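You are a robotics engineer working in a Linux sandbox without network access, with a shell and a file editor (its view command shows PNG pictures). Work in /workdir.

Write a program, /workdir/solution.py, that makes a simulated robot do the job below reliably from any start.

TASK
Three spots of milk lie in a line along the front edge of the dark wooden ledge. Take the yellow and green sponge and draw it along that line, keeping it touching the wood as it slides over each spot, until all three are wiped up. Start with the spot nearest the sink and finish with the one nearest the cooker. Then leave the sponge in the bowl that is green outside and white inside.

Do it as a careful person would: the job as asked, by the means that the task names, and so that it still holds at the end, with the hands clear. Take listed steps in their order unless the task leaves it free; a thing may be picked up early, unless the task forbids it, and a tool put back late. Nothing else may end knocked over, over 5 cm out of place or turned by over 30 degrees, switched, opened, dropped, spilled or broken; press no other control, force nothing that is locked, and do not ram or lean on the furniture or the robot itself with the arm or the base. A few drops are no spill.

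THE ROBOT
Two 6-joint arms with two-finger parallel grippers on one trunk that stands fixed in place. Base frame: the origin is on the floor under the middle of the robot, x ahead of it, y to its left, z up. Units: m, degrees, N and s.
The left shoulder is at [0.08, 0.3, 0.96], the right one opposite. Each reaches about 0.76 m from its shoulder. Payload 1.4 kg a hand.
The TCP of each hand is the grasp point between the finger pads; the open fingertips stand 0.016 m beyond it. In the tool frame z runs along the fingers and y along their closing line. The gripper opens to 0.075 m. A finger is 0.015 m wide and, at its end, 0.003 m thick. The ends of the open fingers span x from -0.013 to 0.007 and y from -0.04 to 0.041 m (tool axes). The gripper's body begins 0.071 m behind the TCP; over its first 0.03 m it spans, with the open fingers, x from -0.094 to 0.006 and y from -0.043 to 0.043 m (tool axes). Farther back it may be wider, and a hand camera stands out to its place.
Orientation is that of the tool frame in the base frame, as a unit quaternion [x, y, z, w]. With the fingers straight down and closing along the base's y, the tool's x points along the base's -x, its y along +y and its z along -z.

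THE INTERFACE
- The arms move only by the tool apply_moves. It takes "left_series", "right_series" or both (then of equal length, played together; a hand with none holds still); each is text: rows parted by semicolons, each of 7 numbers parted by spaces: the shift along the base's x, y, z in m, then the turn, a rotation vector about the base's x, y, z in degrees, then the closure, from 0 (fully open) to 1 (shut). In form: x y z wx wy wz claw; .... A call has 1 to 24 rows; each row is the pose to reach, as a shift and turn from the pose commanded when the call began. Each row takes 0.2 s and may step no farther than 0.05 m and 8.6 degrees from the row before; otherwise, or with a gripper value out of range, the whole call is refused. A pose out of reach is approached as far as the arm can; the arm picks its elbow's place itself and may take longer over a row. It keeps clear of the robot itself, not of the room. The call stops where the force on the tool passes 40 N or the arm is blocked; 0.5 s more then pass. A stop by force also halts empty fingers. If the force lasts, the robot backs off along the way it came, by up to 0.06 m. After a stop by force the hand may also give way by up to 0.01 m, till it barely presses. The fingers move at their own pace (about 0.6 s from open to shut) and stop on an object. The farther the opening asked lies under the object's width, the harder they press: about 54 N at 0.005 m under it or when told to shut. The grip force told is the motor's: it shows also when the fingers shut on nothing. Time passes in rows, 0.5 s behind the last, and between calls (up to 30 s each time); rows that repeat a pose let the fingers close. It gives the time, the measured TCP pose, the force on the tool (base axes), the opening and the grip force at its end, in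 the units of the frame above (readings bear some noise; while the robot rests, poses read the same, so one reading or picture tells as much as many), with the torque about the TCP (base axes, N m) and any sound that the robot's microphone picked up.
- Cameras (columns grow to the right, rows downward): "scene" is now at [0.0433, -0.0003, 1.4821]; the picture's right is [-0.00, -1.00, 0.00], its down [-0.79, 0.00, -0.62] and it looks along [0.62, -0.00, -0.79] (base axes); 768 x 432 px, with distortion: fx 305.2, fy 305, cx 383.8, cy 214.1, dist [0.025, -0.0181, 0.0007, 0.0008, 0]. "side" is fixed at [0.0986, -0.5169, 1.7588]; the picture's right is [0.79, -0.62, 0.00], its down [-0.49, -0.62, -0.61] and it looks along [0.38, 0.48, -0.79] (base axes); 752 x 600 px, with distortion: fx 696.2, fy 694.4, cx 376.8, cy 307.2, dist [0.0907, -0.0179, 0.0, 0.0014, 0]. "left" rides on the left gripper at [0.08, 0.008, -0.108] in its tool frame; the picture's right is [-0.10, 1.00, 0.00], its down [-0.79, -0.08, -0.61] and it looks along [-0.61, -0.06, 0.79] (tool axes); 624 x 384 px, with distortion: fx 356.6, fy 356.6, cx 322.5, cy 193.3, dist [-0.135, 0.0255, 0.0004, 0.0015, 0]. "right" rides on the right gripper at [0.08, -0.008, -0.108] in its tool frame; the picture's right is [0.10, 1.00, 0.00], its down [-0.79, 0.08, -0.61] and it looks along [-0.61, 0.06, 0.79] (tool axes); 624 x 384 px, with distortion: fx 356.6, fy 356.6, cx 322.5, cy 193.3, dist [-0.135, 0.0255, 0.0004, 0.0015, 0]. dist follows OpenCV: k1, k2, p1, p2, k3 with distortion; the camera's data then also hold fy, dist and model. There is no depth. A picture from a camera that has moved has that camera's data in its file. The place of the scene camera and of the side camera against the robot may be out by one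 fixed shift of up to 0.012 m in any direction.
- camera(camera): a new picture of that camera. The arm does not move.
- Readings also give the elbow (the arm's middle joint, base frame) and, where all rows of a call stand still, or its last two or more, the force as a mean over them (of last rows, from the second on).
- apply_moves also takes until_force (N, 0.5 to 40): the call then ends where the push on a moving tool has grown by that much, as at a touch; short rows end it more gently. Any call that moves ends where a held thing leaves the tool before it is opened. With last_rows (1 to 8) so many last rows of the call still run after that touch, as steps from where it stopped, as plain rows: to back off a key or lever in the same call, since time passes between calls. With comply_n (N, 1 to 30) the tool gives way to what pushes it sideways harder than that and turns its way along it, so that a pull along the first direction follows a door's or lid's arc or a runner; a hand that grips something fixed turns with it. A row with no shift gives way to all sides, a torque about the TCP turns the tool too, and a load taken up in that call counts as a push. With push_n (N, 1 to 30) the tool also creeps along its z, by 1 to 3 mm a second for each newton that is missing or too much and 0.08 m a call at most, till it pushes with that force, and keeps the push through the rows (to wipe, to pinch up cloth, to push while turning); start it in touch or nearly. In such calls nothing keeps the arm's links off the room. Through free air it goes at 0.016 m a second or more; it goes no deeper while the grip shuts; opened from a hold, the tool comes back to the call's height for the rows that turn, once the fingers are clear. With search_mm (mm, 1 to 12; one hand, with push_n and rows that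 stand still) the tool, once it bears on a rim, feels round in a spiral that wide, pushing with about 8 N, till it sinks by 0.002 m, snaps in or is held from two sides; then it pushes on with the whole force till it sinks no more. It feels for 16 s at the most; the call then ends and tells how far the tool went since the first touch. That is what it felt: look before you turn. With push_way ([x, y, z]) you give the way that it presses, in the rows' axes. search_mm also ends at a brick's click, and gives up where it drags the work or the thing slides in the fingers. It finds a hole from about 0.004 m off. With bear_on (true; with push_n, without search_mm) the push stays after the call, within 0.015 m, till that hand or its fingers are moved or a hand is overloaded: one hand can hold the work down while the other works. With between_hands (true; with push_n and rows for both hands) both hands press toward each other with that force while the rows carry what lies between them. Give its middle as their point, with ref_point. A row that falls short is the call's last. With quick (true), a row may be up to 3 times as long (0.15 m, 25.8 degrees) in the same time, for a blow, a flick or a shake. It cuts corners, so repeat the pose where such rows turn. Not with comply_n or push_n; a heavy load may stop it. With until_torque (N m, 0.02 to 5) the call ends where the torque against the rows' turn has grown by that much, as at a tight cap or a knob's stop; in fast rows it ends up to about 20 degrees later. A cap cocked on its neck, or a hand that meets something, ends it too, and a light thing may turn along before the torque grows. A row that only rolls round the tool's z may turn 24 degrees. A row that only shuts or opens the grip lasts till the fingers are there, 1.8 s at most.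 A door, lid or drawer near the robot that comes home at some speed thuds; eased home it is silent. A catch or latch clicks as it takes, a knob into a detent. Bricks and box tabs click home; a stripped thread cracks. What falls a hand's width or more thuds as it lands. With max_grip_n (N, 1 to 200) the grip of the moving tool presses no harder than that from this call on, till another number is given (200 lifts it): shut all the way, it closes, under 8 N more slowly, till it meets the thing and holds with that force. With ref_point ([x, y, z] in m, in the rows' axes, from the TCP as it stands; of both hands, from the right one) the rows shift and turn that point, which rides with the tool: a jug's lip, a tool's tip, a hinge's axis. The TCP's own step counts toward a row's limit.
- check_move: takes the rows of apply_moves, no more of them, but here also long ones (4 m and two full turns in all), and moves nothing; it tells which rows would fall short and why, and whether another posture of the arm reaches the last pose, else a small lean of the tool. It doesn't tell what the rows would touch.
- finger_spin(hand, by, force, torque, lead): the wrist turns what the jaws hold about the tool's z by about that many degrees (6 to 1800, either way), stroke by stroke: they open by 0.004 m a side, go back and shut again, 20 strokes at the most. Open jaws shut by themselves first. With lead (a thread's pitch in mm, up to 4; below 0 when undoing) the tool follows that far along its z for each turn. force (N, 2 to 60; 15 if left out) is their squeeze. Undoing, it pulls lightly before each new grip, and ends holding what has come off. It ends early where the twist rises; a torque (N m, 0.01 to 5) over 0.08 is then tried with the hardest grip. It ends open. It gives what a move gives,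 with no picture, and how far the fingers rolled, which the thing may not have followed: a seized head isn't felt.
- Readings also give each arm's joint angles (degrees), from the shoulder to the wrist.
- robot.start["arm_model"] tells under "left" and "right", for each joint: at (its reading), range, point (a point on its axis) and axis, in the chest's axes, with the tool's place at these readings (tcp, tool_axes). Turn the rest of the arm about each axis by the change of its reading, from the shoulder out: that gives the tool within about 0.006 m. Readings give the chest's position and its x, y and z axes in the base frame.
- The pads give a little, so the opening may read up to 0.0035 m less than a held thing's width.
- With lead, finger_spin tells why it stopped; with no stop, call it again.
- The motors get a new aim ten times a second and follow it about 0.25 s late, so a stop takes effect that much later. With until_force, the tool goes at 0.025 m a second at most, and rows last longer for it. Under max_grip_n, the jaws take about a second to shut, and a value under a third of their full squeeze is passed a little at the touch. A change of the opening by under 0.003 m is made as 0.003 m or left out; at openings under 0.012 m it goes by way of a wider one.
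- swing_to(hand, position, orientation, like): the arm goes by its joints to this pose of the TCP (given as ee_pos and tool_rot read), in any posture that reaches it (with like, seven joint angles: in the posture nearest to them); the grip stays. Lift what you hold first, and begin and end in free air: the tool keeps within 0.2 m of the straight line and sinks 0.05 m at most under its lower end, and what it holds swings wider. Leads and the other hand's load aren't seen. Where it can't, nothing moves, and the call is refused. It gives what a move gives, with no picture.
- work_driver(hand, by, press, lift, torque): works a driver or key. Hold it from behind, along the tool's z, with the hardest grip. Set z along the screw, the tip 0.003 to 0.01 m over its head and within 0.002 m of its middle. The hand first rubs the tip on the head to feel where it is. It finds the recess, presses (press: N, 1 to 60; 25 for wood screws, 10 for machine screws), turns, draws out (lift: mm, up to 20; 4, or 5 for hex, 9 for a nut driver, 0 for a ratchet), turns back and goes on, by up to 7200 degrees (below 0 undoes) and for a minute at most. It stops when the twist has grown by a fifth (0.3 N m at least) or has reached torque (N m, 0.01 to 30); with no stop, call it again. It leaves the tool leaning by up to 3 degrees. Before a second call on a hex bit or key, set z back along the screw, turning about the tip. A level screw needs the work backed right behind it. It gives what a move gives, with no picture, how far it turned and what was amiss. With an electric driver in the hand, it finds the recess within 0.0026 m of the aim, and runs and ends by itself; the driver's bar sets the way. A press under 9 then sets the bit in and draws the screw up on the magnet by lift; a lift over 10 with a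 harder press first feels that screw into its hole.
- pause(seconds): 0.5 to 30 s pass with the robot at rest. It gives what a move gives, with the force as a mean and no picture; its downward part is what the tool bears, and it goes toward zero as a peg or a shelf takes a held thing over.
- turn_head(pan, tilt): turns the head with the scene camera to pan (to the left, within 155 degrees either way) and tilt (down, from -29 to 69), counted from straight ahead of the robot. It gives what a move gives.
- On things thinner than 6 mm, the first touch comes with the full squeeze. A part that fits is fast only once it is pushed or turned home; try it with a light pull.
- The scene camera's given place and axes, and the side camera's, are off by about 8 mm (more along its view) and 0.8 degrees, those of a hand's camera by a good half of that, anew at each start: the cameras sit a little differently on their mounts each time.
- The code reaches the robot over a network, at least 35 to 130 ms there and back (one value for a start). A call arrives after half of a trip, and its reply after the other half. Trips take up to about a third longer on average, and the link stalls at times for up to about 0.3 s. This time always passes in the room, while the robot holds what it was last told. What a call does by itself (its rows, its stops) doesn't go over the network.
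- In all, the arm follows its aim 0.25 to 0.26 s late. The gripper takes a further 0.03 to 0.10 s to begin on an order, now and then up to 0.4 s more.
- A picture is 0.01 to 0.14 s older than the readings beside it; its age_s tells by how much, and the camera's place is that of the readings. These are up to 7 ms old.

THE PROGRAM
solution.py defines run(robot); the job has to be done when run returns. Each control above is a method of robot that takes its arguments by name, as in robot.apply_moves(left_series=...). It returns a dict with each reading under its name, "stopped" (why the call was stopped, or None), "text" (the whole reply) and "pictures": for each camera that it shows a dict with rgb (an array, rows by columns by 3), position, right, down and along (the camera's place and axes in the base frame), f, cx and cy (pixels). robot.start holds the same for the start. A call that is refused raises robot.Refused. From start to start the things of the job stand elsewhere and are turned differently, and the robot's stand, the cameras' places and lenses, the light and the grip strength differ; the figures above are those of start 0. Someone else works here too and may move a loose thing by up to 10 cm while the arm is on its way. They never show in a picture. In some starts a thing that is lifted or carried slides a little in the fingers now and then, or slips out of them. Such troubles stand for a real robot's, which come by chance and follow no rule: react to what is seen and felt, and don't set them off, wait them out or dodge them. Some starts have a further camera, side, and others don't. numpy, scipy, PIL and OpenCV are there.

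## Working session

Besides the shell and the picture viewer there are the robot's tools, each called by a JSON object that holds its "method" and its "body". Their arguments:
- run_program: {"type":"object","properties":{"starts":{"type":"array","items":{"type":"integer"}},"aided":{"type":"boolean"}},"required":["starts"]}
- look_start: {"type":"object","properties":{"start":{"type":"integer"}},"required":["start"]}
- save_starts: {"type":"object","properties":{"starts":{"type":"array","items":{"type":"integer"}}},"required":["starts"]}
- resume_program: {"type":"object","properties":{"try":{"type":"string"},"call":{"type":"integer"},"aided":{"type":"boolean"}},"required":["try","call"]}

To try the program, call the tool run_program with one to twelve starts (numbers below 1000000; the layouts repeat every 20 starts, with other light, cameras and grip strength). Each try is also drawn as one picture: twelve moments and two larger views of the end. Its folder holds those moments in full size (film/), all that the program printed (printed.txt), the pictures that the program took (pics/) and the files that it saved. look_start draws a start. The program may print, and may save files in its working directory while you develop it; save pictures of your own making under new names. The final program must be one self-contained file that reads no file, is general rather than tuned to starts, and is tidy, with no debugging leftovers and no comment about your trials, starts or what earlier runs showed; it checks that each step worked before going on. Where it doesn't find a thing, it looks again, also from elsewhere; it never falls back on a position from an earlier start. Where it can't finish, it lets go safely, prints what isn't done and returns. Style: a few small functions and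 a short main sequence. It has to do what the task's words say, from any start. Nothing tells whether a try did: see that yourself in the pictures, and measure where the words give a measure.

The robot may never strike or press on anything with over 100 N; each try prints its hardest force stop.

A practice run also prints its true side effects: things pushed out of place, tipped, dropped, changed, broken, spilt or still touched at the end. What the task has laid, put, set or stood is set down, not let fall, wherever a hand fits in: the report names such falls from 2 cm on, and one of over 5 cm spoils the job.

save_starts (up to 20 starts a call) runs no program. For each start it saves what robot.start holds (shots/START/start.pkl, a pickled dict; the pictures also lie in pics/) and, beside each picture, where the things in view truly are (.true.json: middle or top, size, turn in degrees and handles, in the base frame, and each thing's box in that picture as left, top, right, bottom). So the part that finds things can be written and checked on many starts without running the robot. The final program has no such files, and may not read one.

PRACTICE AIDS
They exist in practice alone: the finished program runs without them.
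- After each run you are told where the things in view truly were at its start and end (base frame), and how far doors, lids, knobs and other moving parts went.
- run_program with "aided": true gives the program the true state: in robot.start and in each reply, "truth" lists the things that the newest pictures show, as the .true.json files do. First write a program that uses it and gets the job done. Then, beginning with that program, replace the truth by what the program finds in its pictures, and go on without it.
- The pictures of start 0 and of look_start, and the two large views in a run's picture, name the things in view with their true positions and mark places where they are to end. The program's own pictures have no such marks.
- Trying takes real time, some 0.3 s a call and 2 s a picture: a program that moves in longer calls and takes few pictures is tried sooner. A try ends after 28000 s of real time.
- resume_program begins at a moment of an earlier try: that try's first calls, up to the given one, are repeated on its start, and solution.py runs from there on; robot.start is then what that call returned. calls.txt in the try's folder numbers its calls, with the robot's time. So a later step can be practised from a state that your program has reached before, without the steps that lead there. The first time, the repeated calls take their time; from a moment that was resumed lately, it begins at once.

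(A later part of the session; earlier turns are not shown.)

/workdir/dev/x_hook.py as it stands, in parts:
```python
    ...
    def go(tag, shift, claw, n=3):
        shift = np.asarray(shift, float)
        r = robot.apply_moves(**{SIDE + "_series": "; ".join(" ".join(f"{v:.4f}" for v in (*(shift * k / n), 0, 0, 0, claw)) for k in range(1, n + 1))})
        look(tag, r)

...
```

{"method": "resume_program", "body": {"try": "031_start1020", "call": 27, "aided": true}}

```text
start 1020: the program ran to its end; ended at 57 s after 23 calls; force stops 0; side effects: sponge was laid on the spill, not wiped over it; picture: runs/035_start1020/film.png
truly, at the start (base frame, m): sponge middle [0.447, -0.117, 0.926]; cereal bowl middle [0.54, -0.319, 0.944], turned 118.0 degrees; spinach leaf middle [0.746, 0.272, 0.918], turned -69.0 degrees; seasoning jar middle [0.693, 0.088, 0.973], turned -20.0 degrees
truly, at the end (base frame, m): sponge middle [0.419, -0.107, 0.926]; cereal bowl middle [0.54, -0.319, 0.944], turned 118.0 degrees; salt canister spout middle [0.722, -0.014, 1.047], turned to -0.0 degrees (shut 0.0, open 60.0); seasoning jar middle [0.693, 0.088, 0.973], turned -20.0 degrees; salt canister middle [0.73, 0.005, 0.979], turned -24.0 degrees; seasoning jar flip lid middle [0.693, 0.088, 1.04], turned to -0.0 degrees (shut 0.0, open 150.0); table fork middle [0.782, -0.132, 0.956], turned -50.0 degrees; black plastic bowl middle [0.807, -0.162, 0.939], turned -90.0 degrees
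truly, parts that move: salt canister spout turns from 0 (shut) to 60 (open) degrees: -0 at the start, -0 to -0 on the way, -0 at the end; seasoning jar flip lid turns from 0 (shut) to 150 (open) degrees: -0 at the start, -0 to -0 on the way, -0 at the end
start [0.4156, -0.1063, 0.9874] w 0.075 gf 0.0  sponge [0.423, -0.103, 0.956] 0.98
down [0.4142, -0.1069, 0.9478] w 0.075 gf 0.0  sponge [0.421, -0.106, 0.926] 0.942
push [0.424, -0.1126, 0.9332] w 0.075 gf 0.0  sponge [0.421, -0.106, 0.926] 0.942
back15 [0.4189, -0.1126, 0.9381] w 0.075 gf 0.0  sponge [0.419, -0.107, 0.926] 0.942
back30 [0.4132, -0.1083, 0.9476] w 0.075 gf 0.1  sponge [0.419, -0.107, 0.926] 0.942
back45 [0.4053, -0.1035, 0.9581] w 0.075 gf 0.0  sponge [0.419, -0.107, 0.926] 0.942
back60 [0.3998, -0.0978, 0.9729] w 0.075 gf 0.0  sponge [0.419, -0.107, 0.926] 0.942
back75 [0.3937, -0.0946, 0.9854] w 0.075 gf 0.2  sponge [0.419, -0.107, 0.926] 0.942
```

```bash
cd /workdir/dev; cat x_hook.py - > ../solution.py <<'EOF'

SIDE = "left"


def script(go, along, across, fwd, up):
    go("down", -up * 0.035, 0, 4)
    go("push", along * 0.03, 0, 4)
    go("back15", -along * 0.015, 0)
    go("back30", -along * 0.015, 0)
    go("back45", -along * 0.015, 0)
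    go("back60", -along * 0.015, 0)
    go("back75", -along * 0.015, 0)
EOF
```

```text
(no output)
```

{"method": "resume_program", "body": {"try": "031_start131", "call": 57, "aided": true}}

```text
start 131: the program ran to its end; ended at 105 s after 23 calls; force stops 0; side effects: none; picture: runs/036_start131/film.png
truly, at the start (base frame, m): sponge middle [0.539, -0.12, 0.926]; cereal bowl middle [0.548, -0.305, 0.944], turned 158.0 degrees; spinach leaf middle [0.746, 0.272, 0.918], turned -69.0 degrees; seasoning jar middle [0.693, 0.088, 0.973], turned -20.0 degrees
truly, at the end (base frame, m): sponge middle [0.448, -0.112, 0.926]; cereal bowl middle [0.548, -0.305, 0.944], turned 158.0 degrees; salt canister spout middle [0.722, -0.014, 1.047], turned to -0.0 degrees (shut 0.0, open 60.0); salt canister middle [0.73, 0.005, 0.979], turned -24.0 degrees; seasoning jar middle [0.693, 0.088, 0.973], turned -20.0 degrees; seasoning jar flip lid middle [0.693, 0.088, 1.04], turned to -0.0 degrees (shut 0.0, open 150.0); table fork middle [0.782, -0.132, 0.956], turned -50.0 degrees; black plastic bowl middle [0.807, -0.162, 0.939], turned -90.0 degrees
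truly, parts that move: salt canister spout turns from 0 (shut) to 60 (open) degrees: -0 at the start, -0 to -0 on the way, -0 at the end; seasoning jar flip lid turns from 0 (shut) to 150 (open) degrees: -0 at the start, -0 to -0 on the way, -0 at the end
start [0.4415, -0.1191, 0.9895] w 0.0746 gf 0.1  sponge [0.454, -0.112, 0.947] 0.968
down [0.4429, -0.1202, 0.9569] w 0.0746 gf 0.1  sponge [0.453, -0.113, 0.926] 0.942
push [0.4486, -0.1351, 0.9444] w 0.0746 gf 0.1  sponge [0.453, -0.114, 0.926] 0.942
back15 [0.446, -0.1301, 0.9452] w 0.0746 gf 0.0  sponge [0.451, -0.113, 0.926] 0.942
back30 [0.4414, -0.1235, 0.9578] w 0.0746 gf 0.0  sponge [0.447, -0.113, 0.928] 0.946
back45 [0.4371, -0.1146, 0.9684] w 0.0746 gf 0.0  sponge [0.448, -0.112, 0.926] 0.942
back60 [0.4341, -0.106, 0.9818] w 0.0746 gf 0.0  sponge [0.448, -0.112, 0.926] 0.942
back75 [0.4304, -0.0977, 0.9933] w 0.0746 gf 0.0  sponge [0.448, -0.112, 0.926] 0.942
```

```bash
cd /workdir/dev; cp old/final_a.py ../solution.py; python -c "
import cv2,numpy as np
cv2.imwrite('v.png',np.vstack([cv2.imread(f'../runs/{d}/hook.png') for d in ('035_start1020','036_start131')]))"
```

```text
(no output)
```

View /workdir/dev/v.png

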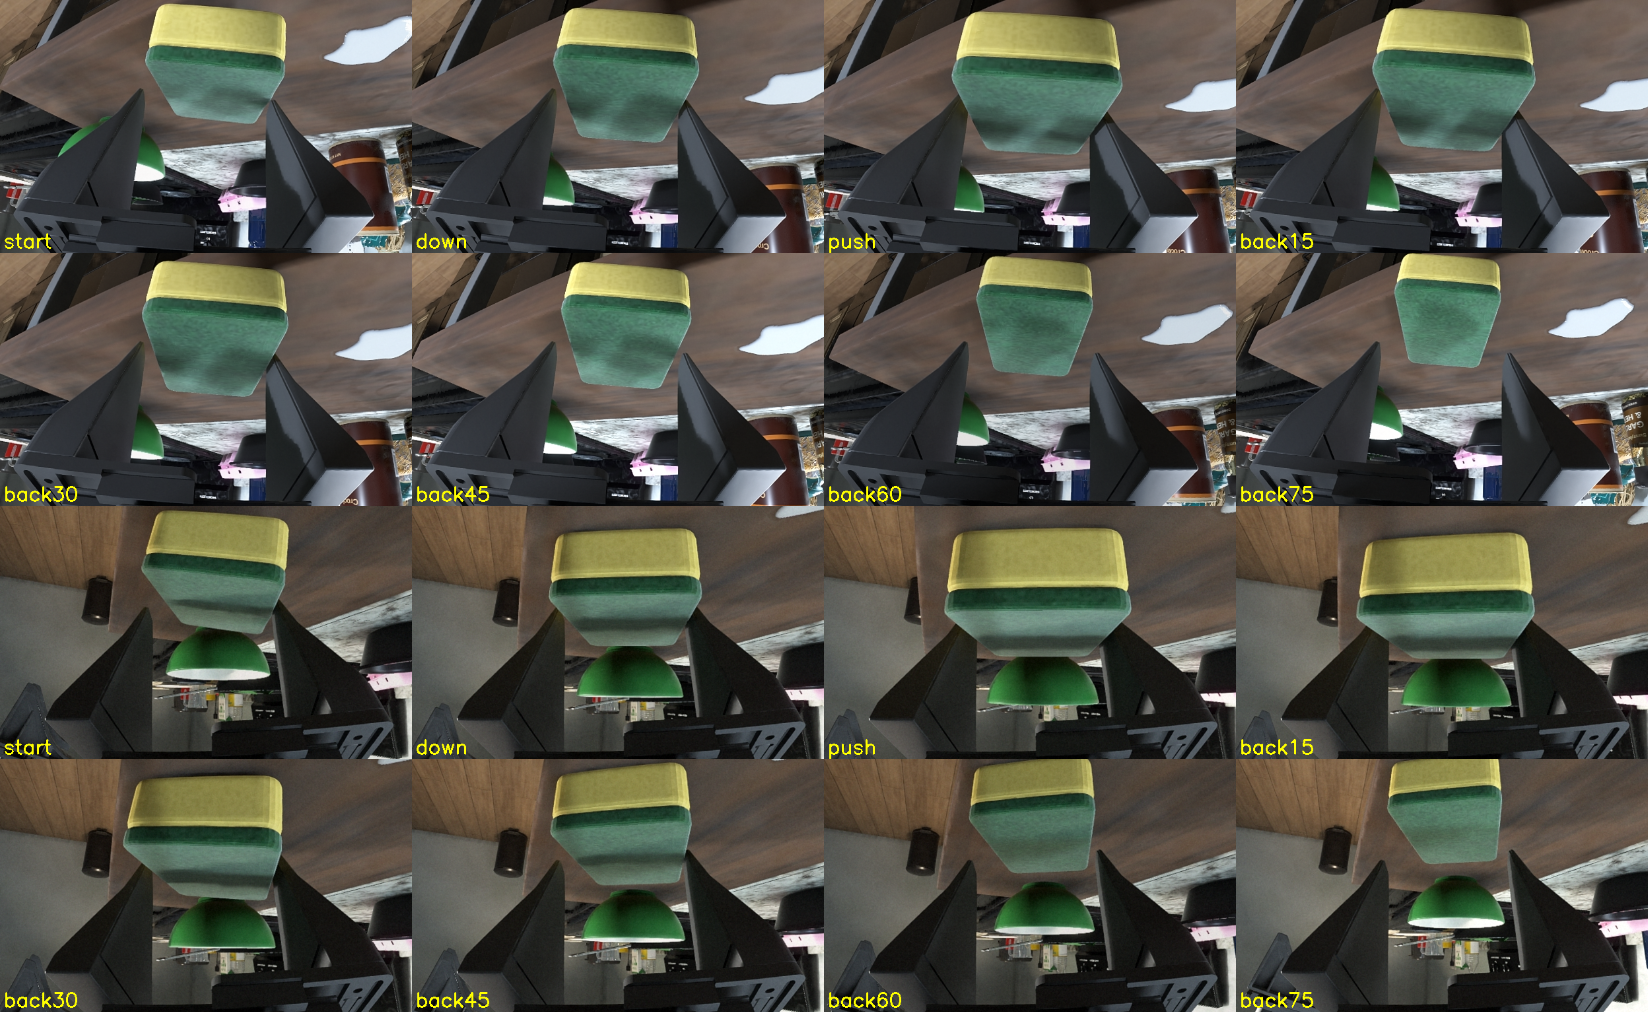

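```bash
cd /workdir/dev; ls; wc -l p1*.py p2*.py p3*.py p4*.py; cat build.sh final.sh
```

```text
bowlres.pkl
bowls.pkl
brief.sh
build.sh
common.py
crop.py
e1.py
e2.py
final.sh
fing.py
hand.pkl
hand.png
kin.py
lib0.py
m0.png
m12.png
m16.png
m4.png
m8.png
milk.pkl
mont.py
old
ortho.png
p1_vision.py
p2_arm.py
p3_plan.py
p4_job.py
p9_dev.py
summ.py
t1.py
t10.py
t11.py
t12.py
t13.py
t14.py
t15.py
t16.py
t17.py
t18.py
t19.py
t2.py
t20.py
t21.py
t22.py
t23.py
t24.py
t25.py
t26.py
t27.py
t28.py
t29.py
t3.py
t30.py
t31.py
t32.py
t33.py
t34.py
t35.py
t36.py
t37.py
t38.py
t39.py
t4.py
t40.py
t41.py
t42.py
t43.py
t5.py
t6.py
t7.py
t8.py
t9.py
terms.pkl
v.png
v2.png
x_abort.py
x_bowl.py
x_grip.py
x_hook.py
x_swing.py
  383 p1_vision.py
  196 p2_arm.py
  152 p3_plan.py
  264 p4_job.py
  995 total
#!/bin/bash
cd /workdir/dev
cat p1_vision.py p2_arm.py p3_plan.py p4_job.py p9_dev.py > ../solution.py
python -m py_compile ../solution.py && wc -l ../solution.py
#!/bin/bash
cd /workdir/dev
cat p1_vision.py p2_arm.py p3_plan.py p4_job.py | grep -v '^ *note(' > ../solution.py
python -m py_compile ../solution.py && wc -l ../solution.py
awk 'length>120{print FILENAME": "FNR" long "length}' ../solution.py
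grep -n -i -E 'note|sabot|truth|pickle|open\(|debug|trial|start [0-9]' ../solution.py
python -m pyflakes ../solution.py 2>&1 | head
```

```bash
cd /workdir/dev; cat p1_vision.py
```

```text
"""Wipe three spots of milk off the ledge with the sponge, then leave the sponge in the green bowl.

The left arm wipes and the right arm serves the bowl; the sponge changes hands by being laid on the
ledge. The head camera finds the things, and each hand's own camera guides its fingers round the sponge.
"""
import itertools
import math
from collections import namedtuple

import cv2
import numpy as np
from scipy.optimize import least_squares
from scipy.spatial.transform import Rotation

LEDGE_Z = 0.91
SPONGE_SIZE = np.array([0.098, 0.066, 0.035])
PAD_Z = 0.0085           # where the green pad begins, above the sponge's middle
BOWL_RADIUS = 0.074
RIM_Z = LEDGE_Z + 0.068
JAW = 0.075
UP = np.array([0.0, 0.0, 1.0])

Pose = namedtuple("Pose", "p R")
Sponge = namedtuple("Sponge", "p yaw rest")      # p: on the ledge under its middle; rest: its roll, 0 with the pad up


class Setback(Exception):
    """A step did not work; the job goes on from a fresh look."""


# ---------------------------------------------------------------- geometry

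def turn(axes, *degrees):
    """Rotations about the named axes; the angles may be arrays."""
    angles = np.stack(np.broadcast_arrays(*degrees), -1)
    flat = Rotation.from_euler(axes, angles.reshape(-1, len(axes)), degrees=True).as_matrix()
    return flat.reshape(angles.shape[:-1] + (3, 3))


def rotvec(R):
    return Rotation.from_matrix(R).as_rotvec(degrees=True)


def from_rotvec(w):
    return Rotation.from_rotvec(w, degrees=True).as_matrix()


def tool(yaw, lean, roll=0.0):
    """Fingers down, leaning forward by lean, then rolled about the heading and turned to yaw."""
    return turn("ZXY", yaw, roll, -lean) * [-1, 1, -1]


def tool_angles(R):
    yaw, roll, back = Rotation.from_matrix(R * [-1, 1, -1]).as_euler("ZXY", degrees=True)
    return np.array([yaw, -back, roll])


def rotate(R, v):
    return np.einsum("...ij,...j->...i", R, v)


def moved(pose, shift):
    return Pose(pose.p + shift, pose.R)


def stacked(poses):
    return Pose(*map(np.array, zip(*poses)))


def heading(yaw):
    return np.array([math.cos(math.radians(yaw)), math.sin(math.radians(yaw)), 0.0])


def bearing(way):
    return math.degrees(math.atan2(way[1], way[0]))


def on_ledge(point):
    return np.array([point[0], point[1], LEDGE_Z])


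def flat_distance(a, b):
    return np.linalg.norm((np.asarray(a) - b)[..., :2], axis=-1)


def combinations(*choices):
    """Every way to pick one value from each of the choices, as one row for each choice."""
    return np.array(list(itertools.product(*choices))).T


def cube(reach, count):
    return combinations(*[np.linspace(-reach, reach, count)] * 3).T


def flat_shifts(reach, count):
    return combinations(*[np.linspace(-reach, reach, count)] * 2, [0]).T


def sponge_pose(sponge):
    return Pose(sponge.p + UP * sponge_size(sponge.rest)[2] / 2, turn("ZX", sponge.yaw, sponge.rest))


def sponge_size(rest):
    """Length, width and height of the sponge as it lies."""
    return np.abs(turn("x", rest)) @ SPONGE_SIZE


# ---------------------------------------------------------------- pictures

class View:
    """A picture with its camera model; mount replaces the camera's given pose."""

    def __init__(self, picture, mount=None):
        self.rgb = picture["rgb"].astype(np.float32)
        axes = np.column_stack([picture[k] for k in ("right", "down", "along")])
        self.pose = mount or Pose(np.array(picture["position"], float), axes)
        self.focal = np.array([picture["f"], picture.get("fy", picture["f"])])
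        self.centre = np.array([picture["cx"], picture["cy"]])
        self.dist = picture.get("dist", np.zeros(5))

    def project(self, points):
        local = (points - self.pose.p) @ self.pose.R
        x, y = np.moveaxis(local[..., :2] / np.maximum(local[..., 2:], 1e-3), -1, 0)
        k1, k2, p1, p2, k3 = self.dist
        r = np.minimum(x * x + y * y, 2.5)
        gain = 1 + r * (k1 + r * (k2 + r * k3))
        bent = [x * gain + 2 * p1 * x * y + p2 * (r + 2 * x * x), y * gain + p1 * (r + 2 * y * y) + 2 * p2 * x * y]
        return np.stack(bent, -1) * self.focal + self.centre

    def sample(self, image, points, beyond=cv2.BORDER_CONSTANT):
        """The image's values at a two-dimensional array of points in space."""
        uv = self.project(points).astype(np.float32)
        return cv2.remap(image, uv[..., 0], uv[..., 1], cv2.INTER_LINEAR, borderMode=beyond)

    def colours(self, grey=None):
        """Masks of green and yellow; a hand camera is balanced on grey points, the head's on the bright parts."""
        smooth = cv2.GaussianBlur(self.rgb, (0, 0), 0.8)
        log = np.log(smooth + 6)
        tint = np.dstack([log[..., 1] - log[..., 0], log[..., 1] - log[..., 2]])
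        if grey is None:
            neutral = tint[(self.rgb.max(2) < 240) & (self.rgb.mean(2) > np.percentile(self.rgb.mean(2), 70))]
            washed_out = np.False_
        else:
            neutral = self.sample(tint, grey[None])[0]
            washed_out = (smooth[..., :2].min(2) > 235) & (tint[..., 1] > 0.06)
        over_red, over_blue = np.moveaxis(tint - np.median(neutral, axis=0), -1, 0)
        green = (over_red > 0.13) & (over_red + over_blue > 0.17)
        yellow = (over_red > -0.28) & (over_blue > np.maximum(0.25 - over_red, 0.32 + over_red))
        return (green & ~washed_out).astype(np.uint8), (yellow & ~green | washed_out).astype(np.uint8)

    def glare(self, coloured):
        """The colourless rest of overexposed patches that are for a good part coloured."""
        labels = cv2.connectedComponents((self.rgb[..., 1] > 240).astype(np.uint8))[1]
        share = np.bincount(labels.ravel(), coloured.ravel()) / np.bincount(labels.ravel()).clip(1)
        return ((share > 0.3)[labels] & (labels > 0) & (coloured == 0)).astype(np.uint8)


def table_grid(z, step=0.002):
    """Points at height z over the space before the robot."""
    x, y = np.meshgrid(np.arange(0.28, 0.84, step), np.arange(-0.56, 0.62, step), indexing="ij")
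    return np.dstack([x, y, np.full(x.shape, z)])


def blobs(mask):
    count, labels, stats, _ = cv2.connectedComponentsWithStats(mask.astype(np.uint8))
    return [labels == i for i in range(1, count) if stats[i, cv2.CC_STAT_AREA] > 20]


def finger_edges():
    """Points on the edges of the open fingers, and the edges' directions, in the tool frame."""
    outer = [(6, 3.1, 14), (6, 4.8, 4), (6, 6.2, -4), (6, 8, -12), (6, 15.8, -30), (6, 23.3, -49), (6, 24.1, -57)]
    inner = [(-9.2, 0, 13), (-21.1, 0, 0), (-29.3, 0, -15), (-37.3, 0, -30), (-49.4, 0, -45)]
    root, tip = [(6, 3, -59.5), (6, 21, -59.5)], [(6, 0, 16), (6, 3, 16)]
    points, ways = [], []
    for (line, count), side in itertools.product(((outer, 5), (inner, 7), (root, 10), (tip, 4)), (1, -1)):
        line = (np.array(line) / 1000 + [0, JAW / 2, 0]) * [1, side, 1]
        for a, b in zip(line, line[1:]):
            points += [a + (b - a) * (k + 0.5) / count for k in range(count)]
            ways += [(b - a) / np.linalg.norm(b - a)] * count
    return np.array(points), np.array(ways)


def fit_mount(view):
    """The hand camera's true pose in the tool frame, from where it sees the open fingers."""
    points, ways = finger_edges()
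    along = view.project(points + 0.001 * ways) - view.project(points)
    tx, ty = (along / np.linalg.norm(along, axis=1, keepdims=True)).T[..., None]
    shift = np.zeros(3)
    for blur, reach, count in ((2.0, 0.016, 21), (1.2, 0.0018, 7), (1.2, 0.0006, 7)):
        r, g, b = cv2.split(cv2.GaussianBlur(np.log(view.rgb + 12), (0, 0), blur))
        image = np.dstack([(r + g + b) / 3, 2 * (r - b), 2 * (r - g)]) * blur / 8
        shifts = shift + cube(reach, count)
        gx, gy = (view.sample(cv2.Sobel(image, -1, *d), points - shifts[:, None]) for d in ((1, 0), (0, 1)))
        edge = np.maximum(np.linalg.norm(gx * ty - gy * tx, axis=2) - np.linalg.norm(gx * tx + gy * ty, axis=2), 0)
        shift = shifts[(edge / (edge + 0.05)).mean(1).argmax()]
    return Pose(view.pose.p + shift, view.pose.R)


def sponge_slab(low, high):
    """Surface points of the sponge between two heights, in its own frame."""
    corner, edge = 0.008, 0.003
    angle = np.radians(np.arange(7.5, 360, 15))
    way = np.column_stack([np.cos(angle), np.sin(angle)])
    rings = []
    for z in (low, low + edge / 3, low + edge, high - edge, high - edge / 3, high):
        inset = edge - math.sqrt(max(edge ** 2 - max(abs(z) - SPONGE_SIZE[2] / 2 + edge, 0) ** 2, 0))
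        ring = np.sign(way) * (SPONGE_SIZE[:2] / 2 - corner) + way * (corner - inset)
        rings.append(np.column_stack([ring, np.full(len(ring), z)]))
    return np.vstack(rings)


class SpongeFit:
    """Lays the sponge's outline, and that of its layer nearer the camera, on the picture's colours."""

    def __init__(self, view, grey=None):
        green, yellow = view.colours(grey)
        count, labels = cv2.connectedComponents(cv2.dilate(green | yellow, np.ones((5, 5), np.uint8)))
        may_be_pad = np.bincount(labels[yellow > 0], minlength=count) > 15
        may_be_pad[labels[0]] = True             # its foam may lie beyond the picture's top
        green &= may_be_pad[labels]
        white, half = view.glare(green | yellow), SPONGE_SIZE[2] / 2
        self.view = view
        self.mask = cv2.morphologyEx(green | yellow | white, cv2.MORPH_CLOSE, np.ones((3, 3), np.uint8))
        self.whole = sponge_slab(-half, half), self.signed_distance(self.mask)
        self.pad = sponge_slab(PAD_Z, half), self.signed_distance(green | white)
        self.foam = sponge_slab(-half, PAD_Z), self.signed_distance(yellow | white)

    @staticmethod
    def signed_distance(mask):
        """Pixels to the mask's border; where the picture's edge cuts the mask, that edge counts as border."""
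        mask = np.pad(mask[1:-1, 1:-1], 1)
        inside, outside = (np.minimum(cv2.distanceTransform(m, cv2.DIST_L2, 5), 500) for m in (mask, 1 - mask))
        return cv2.GaussianBlur(np.where(mask > 0, 0.5 - inside, outside - 0.5), (0, 0), 0.7)

    def outlines(self, pose):
        layer = self.pad if (self.view.pose.p - pose.p) @ pose.R[:, 2] > PAD_Z else self.foam
        for points, distance in (self.whole, layer):
            uv = self.view.project(points @ pose.R.T + pose.p)
            hull = cv2.convexHull(uv.astype(np.float32), returnPoints=False).ravel()
            hull = np.r_[hull, hull[0]]
            way = np.r_[0, np.cumsum(np.linalg.norm(np.diff(uv[hull], axis=0), axis=1))]
            marks = np.linspace(0, way[-1], 70, endpoint=False)
            yield np.column_stack([np.interp(marks, way, c) for c in points[hull].T]), distance

    def misfit(self, outlines, R, places):
        """Pixels from each outline point to its colour's border, for each of the places."""
        return np.hstack([self.view.sample(d, o @ R.T + places[:, None], cv2.BORDER_REPLICATE) for o, d in outlines])

    def mismatch(self, pose, shifts):
        """For each shift of the pose: the misfit's size, four pixels more outside the picture, and what is inside."""
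        outlines, places = list(self.outlines(pose)), pose.p + shifts
        points = np.vstack([outline for outline, _ in outlines]) @ pose.R.T + places[:, None]
        inside = self.view.sample(np.ones_like(self.mask), points)
        return np.abs(self.misfit(outlines, pose.R, places)) + 4 * (1 - inside), inside

    def search(self, guesses, shifts, blur):
        """The best of the guessed poses, each tried with all shifts."""
        costs = np.array([np.minimum(self.mismatch(pose, shifts)[0], blur).mean(1) for pose in guesses])
        guess, shift = np.unravel_index(costs.argmin(), costs.shape)
        return moved(guesses[guess], shifts[shift])

    def refine(self, guess, shift_spread, turn_spread, pixels):
        """The fitted pose, and the share of its outline in the picture that lies on the borders."""
        spread, x = np.r_[shift_spread, turn_spread], np.zeros(6)

        def posed(x):
            return Pose(guess.p + x[:3] * spread[:3], from_rotvec(x[3:] * spread[3:]) @ guess.R)

        def residuals(x, outlines, scale):
            pose = posed(x)
            e = self.misfit(outlines, pose.R, pose.p[None])[0] / scale
            return np.r_[e / np.sqrt(1 + e * e), 0.7 * x]

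        def slopes(x, *args):
            steps = 0.03 * np.eye(6)
            return np.column_stack([(residuals(x + d, *args) - residuals(x - d, *args)) / 0.06 for d in steps])

        for scale in (4 * pixels, 2 * pixels, pixels):
            outlines = list(self.outlines(posed(x)))
            x = least_squares(residuals, x, slopes, args=(outlines, scale), max_nfev=15).x
        errors, inside = self.mismatch(posed(x), np.zeros((1, 3)))
        return posed(x), np.mean(errors < 1.5 * pixels) / max(inside.mean(), 0.6)


def find_sponge(view, bowl):
    """The sponge as it lies on the ledge, on whichever side, or None."""
    fit, grid = SpongeFit(view), table_grid(LEDGE_Z + 0.025)
    green, yellow = (view.sample(mask, grid) > 0 for mask in view.colours())
    shifts = flat_shifts(0.016, 9)
    best, best_share = None, 0.65
    for blob in blobs(view.sample(fit.mask, grid) & (flat_distance(grid, bowl) > BOWL_RADIUS + 0.008)):
        if not 600 < blob.sum() < 5000 or (blob & yellow).sum() < 40:
            continue
        place, green_share = on_ledge(grid[blob].mean(0)), green[blob].mean()
        for rest in (0 if green_share > 0.4 else 180, 90):
            guesses = [sponge_pose(Sponge(place, yaw, rest)) for yaw in range(0, 360 if rest == 90 else 180, 10)]
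            pose, share = fit.refine(fit.search(guesses, shifts, 4), [0.02, 0.02, 1e-4], [0.1, 0.1, 15], 1.5)
            if share > best_share and flat_distance(pose.p, bowl) > BOWL_RADIUS:
                best, best_share = Sponge(on_ledge(pose.p), bearing(pose.R[:, 0]), rest), share
    return best


def track_sponge(view, pose):
    """How far sideways of this pose the held sponge is, by the foam and pad at its near end; None if hidden."""
    across, up = combinations(np.linspace(-1.4, 1.4, 15), np.linspace(-1.75, 1.75, 8))
    inside, beside = np.maximum(np.abs(across), np.abs(up)) < 0.95, np.abs(across) > 1.1
    top = np.column_stack([0.007 * up - 0.04, 0.031 * across, np.full(len(up), 0.014)])
    end = np.column_stack([np.full(len(up), -SPONGE_SIZE[0] / 2), 0.031 * across, 0.013 * up - 0.0045])
    shifts = flat_shifts(0.05, 51)
    green, yellow = (view.sample(mask.astype(np.float32), pose.p + face @ pose.R.T + shifts[:, None])
                     for mask, face in zip(view.colours(), (top, end)))
    foam = yellow[:, inside].mean(1) - yellow[:, ~inside].mean(1)
    score = foam + green[:, inside].mean(1) - green[:, beside].mean(1)
    best = score > score.max() - 0.02
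    return shifts[best].mean(0) if foam[best].max() > 0.4 else None


def rearranged(before, now, place):
    """Whether green or yellow shows near the place where the earlier picture had none."""
    grid = table_grid(LEDGE_Z + 0.02)
    old, new = (view.sample(np.maximum(*view.colours()), grid) for view in (before, now))
    fresh = cv2.erode(new, np.ones((3, 3), np.uint8)) > cv2.dilate(old, np.ones((5, 5), np.uint8))
    return fresh[flat_distance(grid, place) < 0.12].sum() > 30


def find_bowl(view):
    """The middle of the bowl's rim, a circle with white within and a green wall under its near side, or None."""
    def ring(image, radius):
        return view.sample(image, centres[:, None] + ways * radius)

    grid = table_grid(RIM_Z)
    green = view.colours()[0].astype(np.float32)
    light = np.log(view.rgb.min(2) + 10)
    white = ((view.rgb.min(2) > 0.75 * view.rgb.max(2)) & (view.rgb.min(2) > 60)).astype(np.float32)
    near = cv2.dilate(view.sample(green, grid), np.ones((41, 41), np.uint8), iterations=2) > 0
    centres = grid[::2, ::2][near[::2, ::2]][:32000]
    ways = np.array([heading(a) for a in range(0, 360, 6)])
    inner, outer = BOWL_RADIUS - 0.004, BOWL_RADIUS + 0.004
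    for _ in range(2):
        if not len(centres):
            return None
        rim = (np.clip(2 * (ring(light, inner) - ring(light, outer)), 0, 1) * ring(white, inner)).mean(1)
        eye = view.pose.p - centres
        facing = eye @ ways.T / np.linalg.norm(eye, axis=1, keepdims=True)
        outline = BOWL_RADIUS / np.sqrt(1 - facing[..., None] ** 2)
        band = ring(green, (BOWL_RADIUS + outline) / 2) * (1 - ring(green, outline + 0.006))
        wall = np.average(band, 1, facing > 0.45 * facing.max(1, keepdims=True))
        score = (rim + wall) * (np.minimum(rim, wall) > 0.2)
        best = score.argmax()
        centre, centres = centres[best], centres[best] + flat_shifts(0.004, 9)
    return centre if score[best] > 0.82 else None


def sponge_in_bowl(view, bowl):
    grid = table_grid(RIM_Z)
    green, yellow = view.colours()
    return (view.sample(green | yellow, grid)[flat_distance(grid, bowl) < BOWL_RADIUS - 0.006] > 0).mean() > 0.2


def find_milk(view):
    """White patches with darker wood all round them, as arrays of their points, the leftmost first."""
    grid = table_grid(LEDGE_Z)
    top = view.sample(view.rgb, grid)
    pale = top.min(2)
    ground = cv2.medianBlur(pale.astype(np.uint8), 61).astype(np.float32)
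    patches = []
    for blob in blobs((pale > 1.4 * ground + 12) & (pale > 0.7 * top.max(2))):
        inner, outer = (cv2.dilate(blob.astype(np.uint8), np.ones((k, k), np.uint8)) > 0 for k in (7, 21))
        around = np.percentile(pale[outer & ~inner], 90)
        if around < 0.66 * np.median(pale[blob]) and np.ptp(grid[blob], axis=0).max() < 0.1:
            patches.append(grid[blob])
    return sorted(patches, key=lambda patch: -patch[:, 1].mean())


def find_spots(view):
    """The middles of the three spots in a line, from the sink on the left to the cooker, or None."""
    def unevenness(line):
        return flat_distance(line[1], line.mean(0))

    middles = [(patch.min(0) + patch.max(0)) / 2 for patch in find_milk(view) if len(patch) > 200]
    lines = [line for line in map(np.array, itertools.combinations(middles, 3))
             if np.ptp(line[:, 0]) < 0.06 and np.ptp(line[:, 1]) < 0.4 and unevenness(line) < 0.02]
    return min(lines, key=unevenness, default=None)
```

```bash
cd /workdir/dev; cat p2_arm.py p3_plan.py
```

```text
# ---------------------------------------------------------------- the arms

# Balls (x, y, z, radius) in the tool frame that cover the open hand: first its fingertips, last its camera.
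HAND = np.array([(x, side * y, z, r) for x, y, z, r in [
    (0.007, 0.040, 0.016, 0), (-0.013, 0.040, 0.016, 0), (0.006, 0.046, -0.012, 0), (0.006, 0.054, -0.03, 0),
    (0.006, 0.062, -0.05, 0), (0.006, 0.062, -0.07, 0), (-0.035, 0.045, -0.02, 0), (-0.06, 0.055, -0.05, 0),
    (-0.094, 0.062, -0.075, 0), (0.04, 0, -0.12, 0.01), (0.092, 0.008, -0.124, 0.018)] for side in (1, -1)])
FINGER_GREY = np.array([(0.006, y, z) for y in (-0.048, -0.044, 0.044, 0.048) for z in np.linspace(-0.05, -0.03, 8)])


def bowl_gap(points, bowl, hollow=False):
    """How far the points are from the bowl, taken as a half ball."""
    out, up = flat_distance(points, bowl), points[..., 2] - RIM_Z
    wall = np.hypot(out, up) - BOWL_RADIUS
    if hollow:
        return np.where(up > 0, np.hypot(out - BOWL_RADIUS, up), np.abs(wall))
    return np.where(up > 0, np.hypot(np.maximum(out - BOWL_RADIUS, 0), up), wall)


class Arm:
    """One arm. Poses are given as the head camera sees the room; offset and twist lead from there to the readings."""

    def __init__(self, robot, side):
        self.robot, self.side, self.reply = robot, side, robot.start
        self.offset, self.twist = np.zeros(3), np.eye(3)
        self.aim, self.claw = self.reading, 0.0
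        self.held, self.first_force, self.first_offset = None, 0.0, self.offset
        self.learn_links(robot.start["arm_model"][side], np.array(robot.start["chest position"]))
        picture = robot.start["pictures"].get(side) or self.picture()
        given, hand = View(picture).pose, self.reading
        self.mount = fit_mount(View(picture, Pose(hand.R.T @ (given.p - hand.p), hand.R.T @ given.R)))
        self.home = Pose(np.array([0.25, 0.48, 1.02]), tool(30, 20)) if side == "left" else \
            Pose(np.array([0.27, -0.40, 1.02]), tool(-10, 20))

    def learn_links(self, model, chest):
        point, swing_axis = np.array(model["point"]) + chest, np.array(model["axis"][5])
        hand = Pose(np.array(model["tcp"]) + chest, np.array(model["tool_axes"]).T)
        wrist = point[5] + swing_axis * ((point[6] - point[5]) @ swing_axis)
        self.base, self.shoulder = np.r_[point[0, :2], point[1, 2]], flat_distance(point[0], point[1])
        self.links = np.linalg.norm([point[3] - point[1], point[4] - point[3], wrist - point[4]], axis=1)
        self.wrist = hand.R.T @ (wrist - hand.p)
        at, limits = (np.array(model[key])[[1, 3, 4, 5, 6]] for key in ("at", "range"))
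        self.limits = limits + (self.joints(hand)[0] - at)[:, None]

    def joints(self, pose):
        """Angles of the five joints beyond the first, and how much the arm lacks of full stretch."""
        upper, fore, last = self.links
        wrist = pose.p + rotate(pose.R, self.wrist) - self.base
        far = np.hypot(wrist[..., 0], wrist[..., 1])
        out, x, z = wrist * [1, 1, 0] / far[..., None], pose.R[..., 0], pose.R[..., 2]
        pitch = np.arctan2((z * out).sum(-1), -z[..., 2])
        swing = np.arcsin(np.clip((z * np.cross(UP, out)).sum(-1), -1, 1))
        roll = np.arccos(np.clip(-(x * out).sum(-1) * np.cos(pitch) - x[..., 2] * np.sin(pitch), -1, 1))
        r, h = far - self.shoulder - last * np.sin(pitch), wrist[..., 2] + last * np.cos(pitch)
        bend = np.arccos(np.clip((r * r + h * h - upper ** 2 - fore ** 2) / (2 * upper * fore), -1, 1))
        lift = np.arctan2(r, h) - np.arctan2(fore * np.sin(bend), upper + fore * np.cos(bend))
        angles = np.stack(np.broadcast_arrays(lift, bend, np.pi - pitch - lift - bend, swing, roll), -1)
        return np.degrees(angles), upper + fore - np.hypot(r, h)

    def inward(self, point):
        way = (self.base - point) * [1, 1, 0]
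        return way / np.linalg.norm(way, axis=-1, keepdims=True)

    def room(self, pose, bowl, hollow=False, floor=None):
        """What these poses have to spare, in metres, of reach and of clearance; below zero they won't do."""
        angles, slack = self.joints(self.as_read(pose))
        spare = np.minimum(angles - self.limits[:, 0], self.limits[:, 1] - angles).min(-1) - 3
        points = pose.p[..., None, :] + HAND[:, :3] @ np.swapaxes(pose.R, -1, -2)
        heights = points[..., 2] - HAND[:, 3]
        clear = heights[..., -2:].min(-1) - LEDGE_Z - 0.008 if floor is None else heights.min(-1) - floor
        if bowl is not None:
            clear = np.minimum(clear, (bowl_gap(points, bowl, hollow) - HAND[:, 3]).min(-1))
        return np.minimum(np.minimum(slack - 0.005, spare * 0.002), clear)

    @property
    def reading(self):
        return Pose(np.array(self.reply[self.side + "_ee_pos"]),
                    Rotation.from_quat(self.reply[self.side + "_tool_rot"]).as_matrix())

    @property
    def pose(self):
        return Pose(self.reading.p - self.offset, self.twist @ self.reading.R)

    @property
    def lag(self):
        return self.reading.p - self.aim.p

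    @property
    def grip_force(self):
        return self.reply[self.side + "_gripper_force"]

    @property
    def gripping(self):
        return self.grip_force > 2 and self.reply[self.side + "_gripper_width"] > 0.008

    @property
    def firm(self):
        """The foam pushes back less once the sponge has slid towards the fingertips."""
        return self.grip_force > 0.6 * self.first_force

    def as_read(self, pose):
        return Pose(pose.p + self.offset, self.twist.T @ pose.R)

    def picture(self):
        return self.robot.camera(camera=self.side)["pictures"][self.side]

    def play(self, poses, patience=8):
        """Sends readings' poses as rows; a stop or a lost sponge is a setback."""
        part, rest = poses[:22], poses[22:]
        rows = [np.r_[pose.p - self.aim.p, rotvec(pose.R @ self.aim.R.T), self.claw] for pose in part]
        series = "; ".join(" ".join(f"{value:.5f}" for value in row) for row in rows)
        self.reply = self.robot.apply_moves(**{self.side + "_series": series})
        stopped = self.reply["stopped"]
        self.aim = self.reading if stopped else part[-1]
        if self.held and not self.gripping:
            self.held = None
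            raise Setback("the sponge slipped out of the fingers")
        if stopped:
            if "left the tool" not in stopped or not patience:       # foam that gives way can pass for leaving
                raise Setback(stopped)
            at = np.argmin([np.linalg.norm(pose.p - self.aim.p) for pose in part])
            rest, patience = between(self.aim, part[at], 0.02) + poses[at + 1:], patience - 1
        if rest:
            self.play(rest, patience)

    def glide(self, corners, step):
        """Plays the way through these readings' poses, slower where the elbow swings far and at the end."""
        poses = [self.aim] + through([self.aim] + corners, step)
        counts = np.ceil(np.abs(np.diff(self.joints(stacked(poses))[0][:, 1])) / (330 * step))
        counts[-1] += 2
        self.play([pose for a, b, count in zip(poses, poses[1:], counts) for pose in between(a, b, step, count)])

    def move(self, *goals, step=0.03):
        self.glide([self.as_read(goal) for goal in goals], step)

    def settle(self, goal):
        """Moves to the goal and makes up for what the soft joints leave it short by."""
        self.move(goal, step=0.015)
        goal, gain, miss = self.as_read(goal), 0.85, np.zeros(3)
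        for _ in range(3):
            earlier, miss = miss, goal.p - self.reading.p
            if np.linalg.norm(miss) < 0.0025 or np.linalg.norm(self.aim.p + miss - goal.p) > 0.02:
                break
            if miss @ earlier < 0:               # it overshot, as it does near full stretch
                gain /= 2
            self.glide([moved(self.aim, gain * miss)], 0.006)

    def travel(self, goal, bowl, floor):
        """Moves to the goal by the shortest way that is within reach and clear of the bowl and the floor height."""
        start = self.pose
        if np.linalg.norm(self.lag) > 0.016 or np.linalg.norm(rotvec(self.aim.R.T @ self.reading.R)) > 5:
            self.aim = self.reading

        def detours(pose):
            return [[]] + [[moved(pose, UP * up + self.inward(pose.p) * back)]
                           for up, back in ((0.03, 0.04), (0, 0.08), (0.05, 0.1), (0.03, 0.16))]

        def merit(way):
            poses = stacked(through([start] + way, 0.015))
            room = self.room(poses, bowl, floor=floor)
            if self.held and bowl is not None:
                room = np.minimum(room, bowl_gap(held_corners(poses, self.held), bowl).min(-1))
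            return -np.maximum(0.015 - room, 0).sum() - 0.002 * len(room)

        self.move(*max((a + b + [goal] for a in detours(start) for b in detours(goal)), key=merit))

    def set_jaws(self, width):
        self.claw = 1 - width / JAW
        self.play([self.aim])

    def sight(self, sponge, reach):
        """Sees the sponge with the hand camera, and so learns where the hand truly is."""
        lying, hand = sponge_pose(sponge), self.pose
        fit = SpongeFit(View(self.picture(), self.mount), FINGER_GREY)
        guess = Pose(hand.R.T @ (lying.p - hand.p), self.reading.R.T @ lying.R)
        seen, share = fit.refine(fit.search([guess], cube(reach, 19), 15), [0.02] * 3, [4] * 3, 1.5)
        R = lying.R @ seen.R.T
        offset, twist = self.reading.p - lying.p + R @ seen.p, R @ self.reading.R.T
        if share < 0.5 or np.linalg.norm(rotvec(twist)) > 14 or np.linalg.norm(offset) > 0.055:
            self.offset, self.twist = np.zeros(3), np.eye(3)
            raise Setback("the sponge does not lie where it was seen")
        self.offset, self.twist = offset, twist


def between(a, b, step, least=1):
    """Poses from a (left out) to b, close enough to be rows."""
    first, last = tool_angles(a.R), tool_angles(b.R)
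    count = math.ceil(max(1, least, np.linalg.norm(b.p - a.p) / step, np.abs(last - first).sum() / 7))
    shares = np.arange(1, count + 1)[:, None] / count
    return [Pose(*pair) for pair in zip(a.p + (b.p - a.p) * shares, tool(*(first + (last - first) * shares).T))]


def through(corners, step):
    return [pose for a, b in zip(corners, corners[1:]) for pose in between(a, b, step)]


# ---------------------------------------------------------------- choosing grips and places

LIFT = 0.03
Grip = namedtuple("Grip", "p R ready cost")      # the tool's pose against the lying sponge; arrays hold many
Held = namedtuple("Held", "grip sponge")         # with the sponge as it lay when it was taken
Transfer = namedtuple("Transfer", "cost arm held place yaw")


def pinches(sponge):
    """Grips across the sponge's width; from their ready places the fingers come in along their length."""
    lean, roll, back = combinations((0, 10, 18, 24, 30, 34, 38, 42, 45), (0, -5, 5), (0, 0.01, 0.02))
    R, top = tool(0, lean, roll), sponge_size(sponge.rest)[2]
    tips = 0.2 * top
    p = np.column_stack([-0.004 - back, 0 * back, tips - np.abs(roll) * 0.0003 - (R[:, 2] @ HAND[:4, :3].T).min(1)])
    cost = np.abs(roll) / 8 + back / 0.025 + np.abs(lean - 28) / 60 + np.maximum(lean - 38, 0) / 12
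    return Grip(p, R, drawn_back(Pose(p, R), top - tips + 0.006).p, cost)


def presses(sponge):
    """Both fingertips on the sponge's back, best beyond its middle so that it does not roll over when dragged."""
    lean, skew, beyond = combinations((20, 30, 38, 45, 52), (0, -25, 25), (0.09, 0, -0.2))
    R, (_, width, top) = tool(90 + skew, lean), sponge_size(sponge.rest)
    p = np.outer(beyond, [0, width, 0]) + UP * (top - 0.021) - R @ [0.007, 0, 0.016]
    return Grip(p, R, p + UP * 0.029, np.abs(lean - 30) / 60 + np.abs(skew) / 50 + 12 * (0.15 - beyond) ** 2)


def nth(grips, index):
    return Grip(*(field[index] for field in grips))


def hand_at(grip, place, yaw, pitch=0.0):
    """The tool's pose that has the sponge over this place, its far end raised by pitch."""
    R, middle = turn("ZY", yaw, -pitch), UP * SPONGE_SIZE[2] / 2
    return Pose(place + middle + rotate(R, grip.p - middle), R @ grip.R)


def held_sponge(hand, held):
    """The pose of the held sponge's middle."""
    R = hand.R @ held.grip.R.T
    return Pose(hand.p + rotate(R, UP * sponge_size(held.sponge.rest)[2] / 2 - held.grip.p),
                R @ turn("x", held.sponge.rest))


def held_corners(hand, held):
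    pose = held_sponge(hand, held)
    return pose.p[..., None, :] + cube(0.47, 2) * SPONGE_SIZE @ np.swapaxes(pose.R, -1, -2)


def poised(grip, place, yaw):
    """The tool's pose with the fingertips just over the sponge."""
    return hand_at(grip._replace(p=grip.ready), place, yaw)


def drawn_back(pose, height):
    along = pose.R[..., 2]
    return moved(pose, along / along[..., 2:] * height)


def raised(arm, pose):
    return moved(pose, UP * LIFT + arm.inward(pose.p) * 0.03)


def lookout(arm, ready):
    """A pose above and behind the ready one, from which the hand camera has the sponge well in view."""
    back = arm.inward(ready.p) + np.cross(UP, ready.R[..., 1])
    return moved(ready, UP * 0.025 + 0.03 * back / np.linalg.norm(back, axis=-1, keepdims=True))


def strain(room):
    """The cost of having little room."""
    return np.where(room < 0, np.inf, 4000 * np.maximum(0.025 - room, 0) ** 2)


def grasp_cost(arm, grips, place, yaw, bowl):
    """The cost of taking or laying the sponge at this place and yaw."""
    grasp, ready = hand_at(grips, place, yaw), poised(grips, place, yaw)
    stages = grasp, ready, lookout(arm, ready), raised(arm, grasp)
    return grips.cost + strain(np.min([arm.room(stage, bowl) for stage in stages], axis=0))


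def stroke(spots, yaw):
    """The sponge's places from before the first spot to beyond the last."""
    way = (spots[-1] - spots[0]) / np.linalg.norm(spots[-1] - spots[0])
    lead = way * (0.085 + 0.0004 * abs(yaw))
    return np.array([spots[0] - lead, *spots, spots[-1] + 0.8 * lead])


def wipe_costs(arm, grips, spots, bowl):
    """The costs of wiping with these grips, and the sponge's yaw for each row of them."""
    yaws = np.array([0, -10, -20, -30])
    rooms = [arm.room(hand_at(grips, stroke(spots, yaw)[:, None], yaw), bowl).min(0) for yaw in yaws]
    return strain(np.array(rooms)) + np.abs(yaws)[:, None] / 100, yaws


def in_bowl(grips, bowl, yaw, pitch):
    """The tool's poses with the sponge just over the rim, and with it resting in the bowl."""
    over, down = bowl + UP * (0.022 + 0.0007 * pitch), bowl - UP * (0.04 - 0.0004 * pitch)
    return hand_at(grips, over, yaw, pitch), hand_at(grips, down, yaw, pitch)


def bowl_costs(arm, grips, bowl):
    """The costs of serving the bowl with these grips, and the sponge's yaw and pitch for each row of them."""
    ways = combinations((0, -20, 20), (0, 5, 10, 15, 20)).T + [bearing(-arm.inward(bowl)), 0]
    costs = [strain(np.min([arm.room(pose, bowl, hollow=True) for pose in in_bowl(grips, bowl, *way)], axis=0))
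             + way[1] / 25 + abs(way[0] - ways[0, 0]) / 100 for way in ways]
    return np.reshape(costs, (len(ways), -1)), ways


def grasps(arm, grips, scene, use_cost=0):
    """The ways to take the sponge where it lies, from either end, each with its cost; the cheapest first."""
    sponge = scene.sponge
    ends = sponge._replace(yaw=(sponge.yaw + 180) % 360 - 180), \
        sponge._replace(yaw=sponge.yaw % 360 - 180, rest=-sponge.rest)
    costs = [grasp_cost(arm, grips, end.p, end.yaw, scene.bowl) + use_cost for end in ends]
    ways = [(cost, Held(nth(grips, i), end)) for end, row in zip(ends, costs) for i, cost in enumerate(row)]
    return sorted(ways, key=lambda way: way[0])


def handover_places(taker, use_cost, scene, origin):
    """Free places on the ledge, with yaws, and what it costs the taker to get the sponge from each."""
    x, y, yaw = combinations(scene.spots[:, 0].mean() + np.array([-0.03, -0.01, 0.02, 0.05, 0.08]),
                             np.arange(-0.16, 0.17, 0.02), range(-60, 61, 10))
    places = np.column_stack([x, y, np.full(len(x), LEDGE_Z)])
    free = flat_distance(places, scene.bowl) > 0.15
    for spot in scene.milk:
        free &= flat_distance(places, spot) > 0.105
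    places, yaw = places[free], yaw[free]
    usable = np.isfinite(use_cost)
    grips = nth(pinches(scene.sponge), usable)
    costs = grasp_cost(taker, grips, places[:, None], yaw[:, None], scene.bowl) + use_cost[usable]
    return places, yaw, costs.min(1, initial=np.inf) + 2 * flat_distance(places, origin)


def best_handover(giver, grip, offers, bowl):
    """The cheapest of these places that the giver can serve with this grip: cost, place and yaw."""
    places, yaws, costs = offers
    costs = costs + grasp_cost(giver, grip, places, yaws, bowl)
    if not np.isfinite(costs).any():
        return np.inf, None, None
    return costs.min(), places[costs.argmin()], yaws[costs.argmin()]


def best_transfer(arms, grips, scene, offers):
    """The cheapest way to bring the sponge to one of these places."""
    plans = []
    for arm in arms:
        for cost, held in grasps(arm, grips, scene)[:24]:
            lay_cost, place, yaw = best_handover(arm, held.grip, offers, scene.bowl)
            plans.append(Transfer(cost - held.grip.cost + lay_cost, arm, held, place, yaw))
    return min(plans, key=lambda plan: plan.cost)
```

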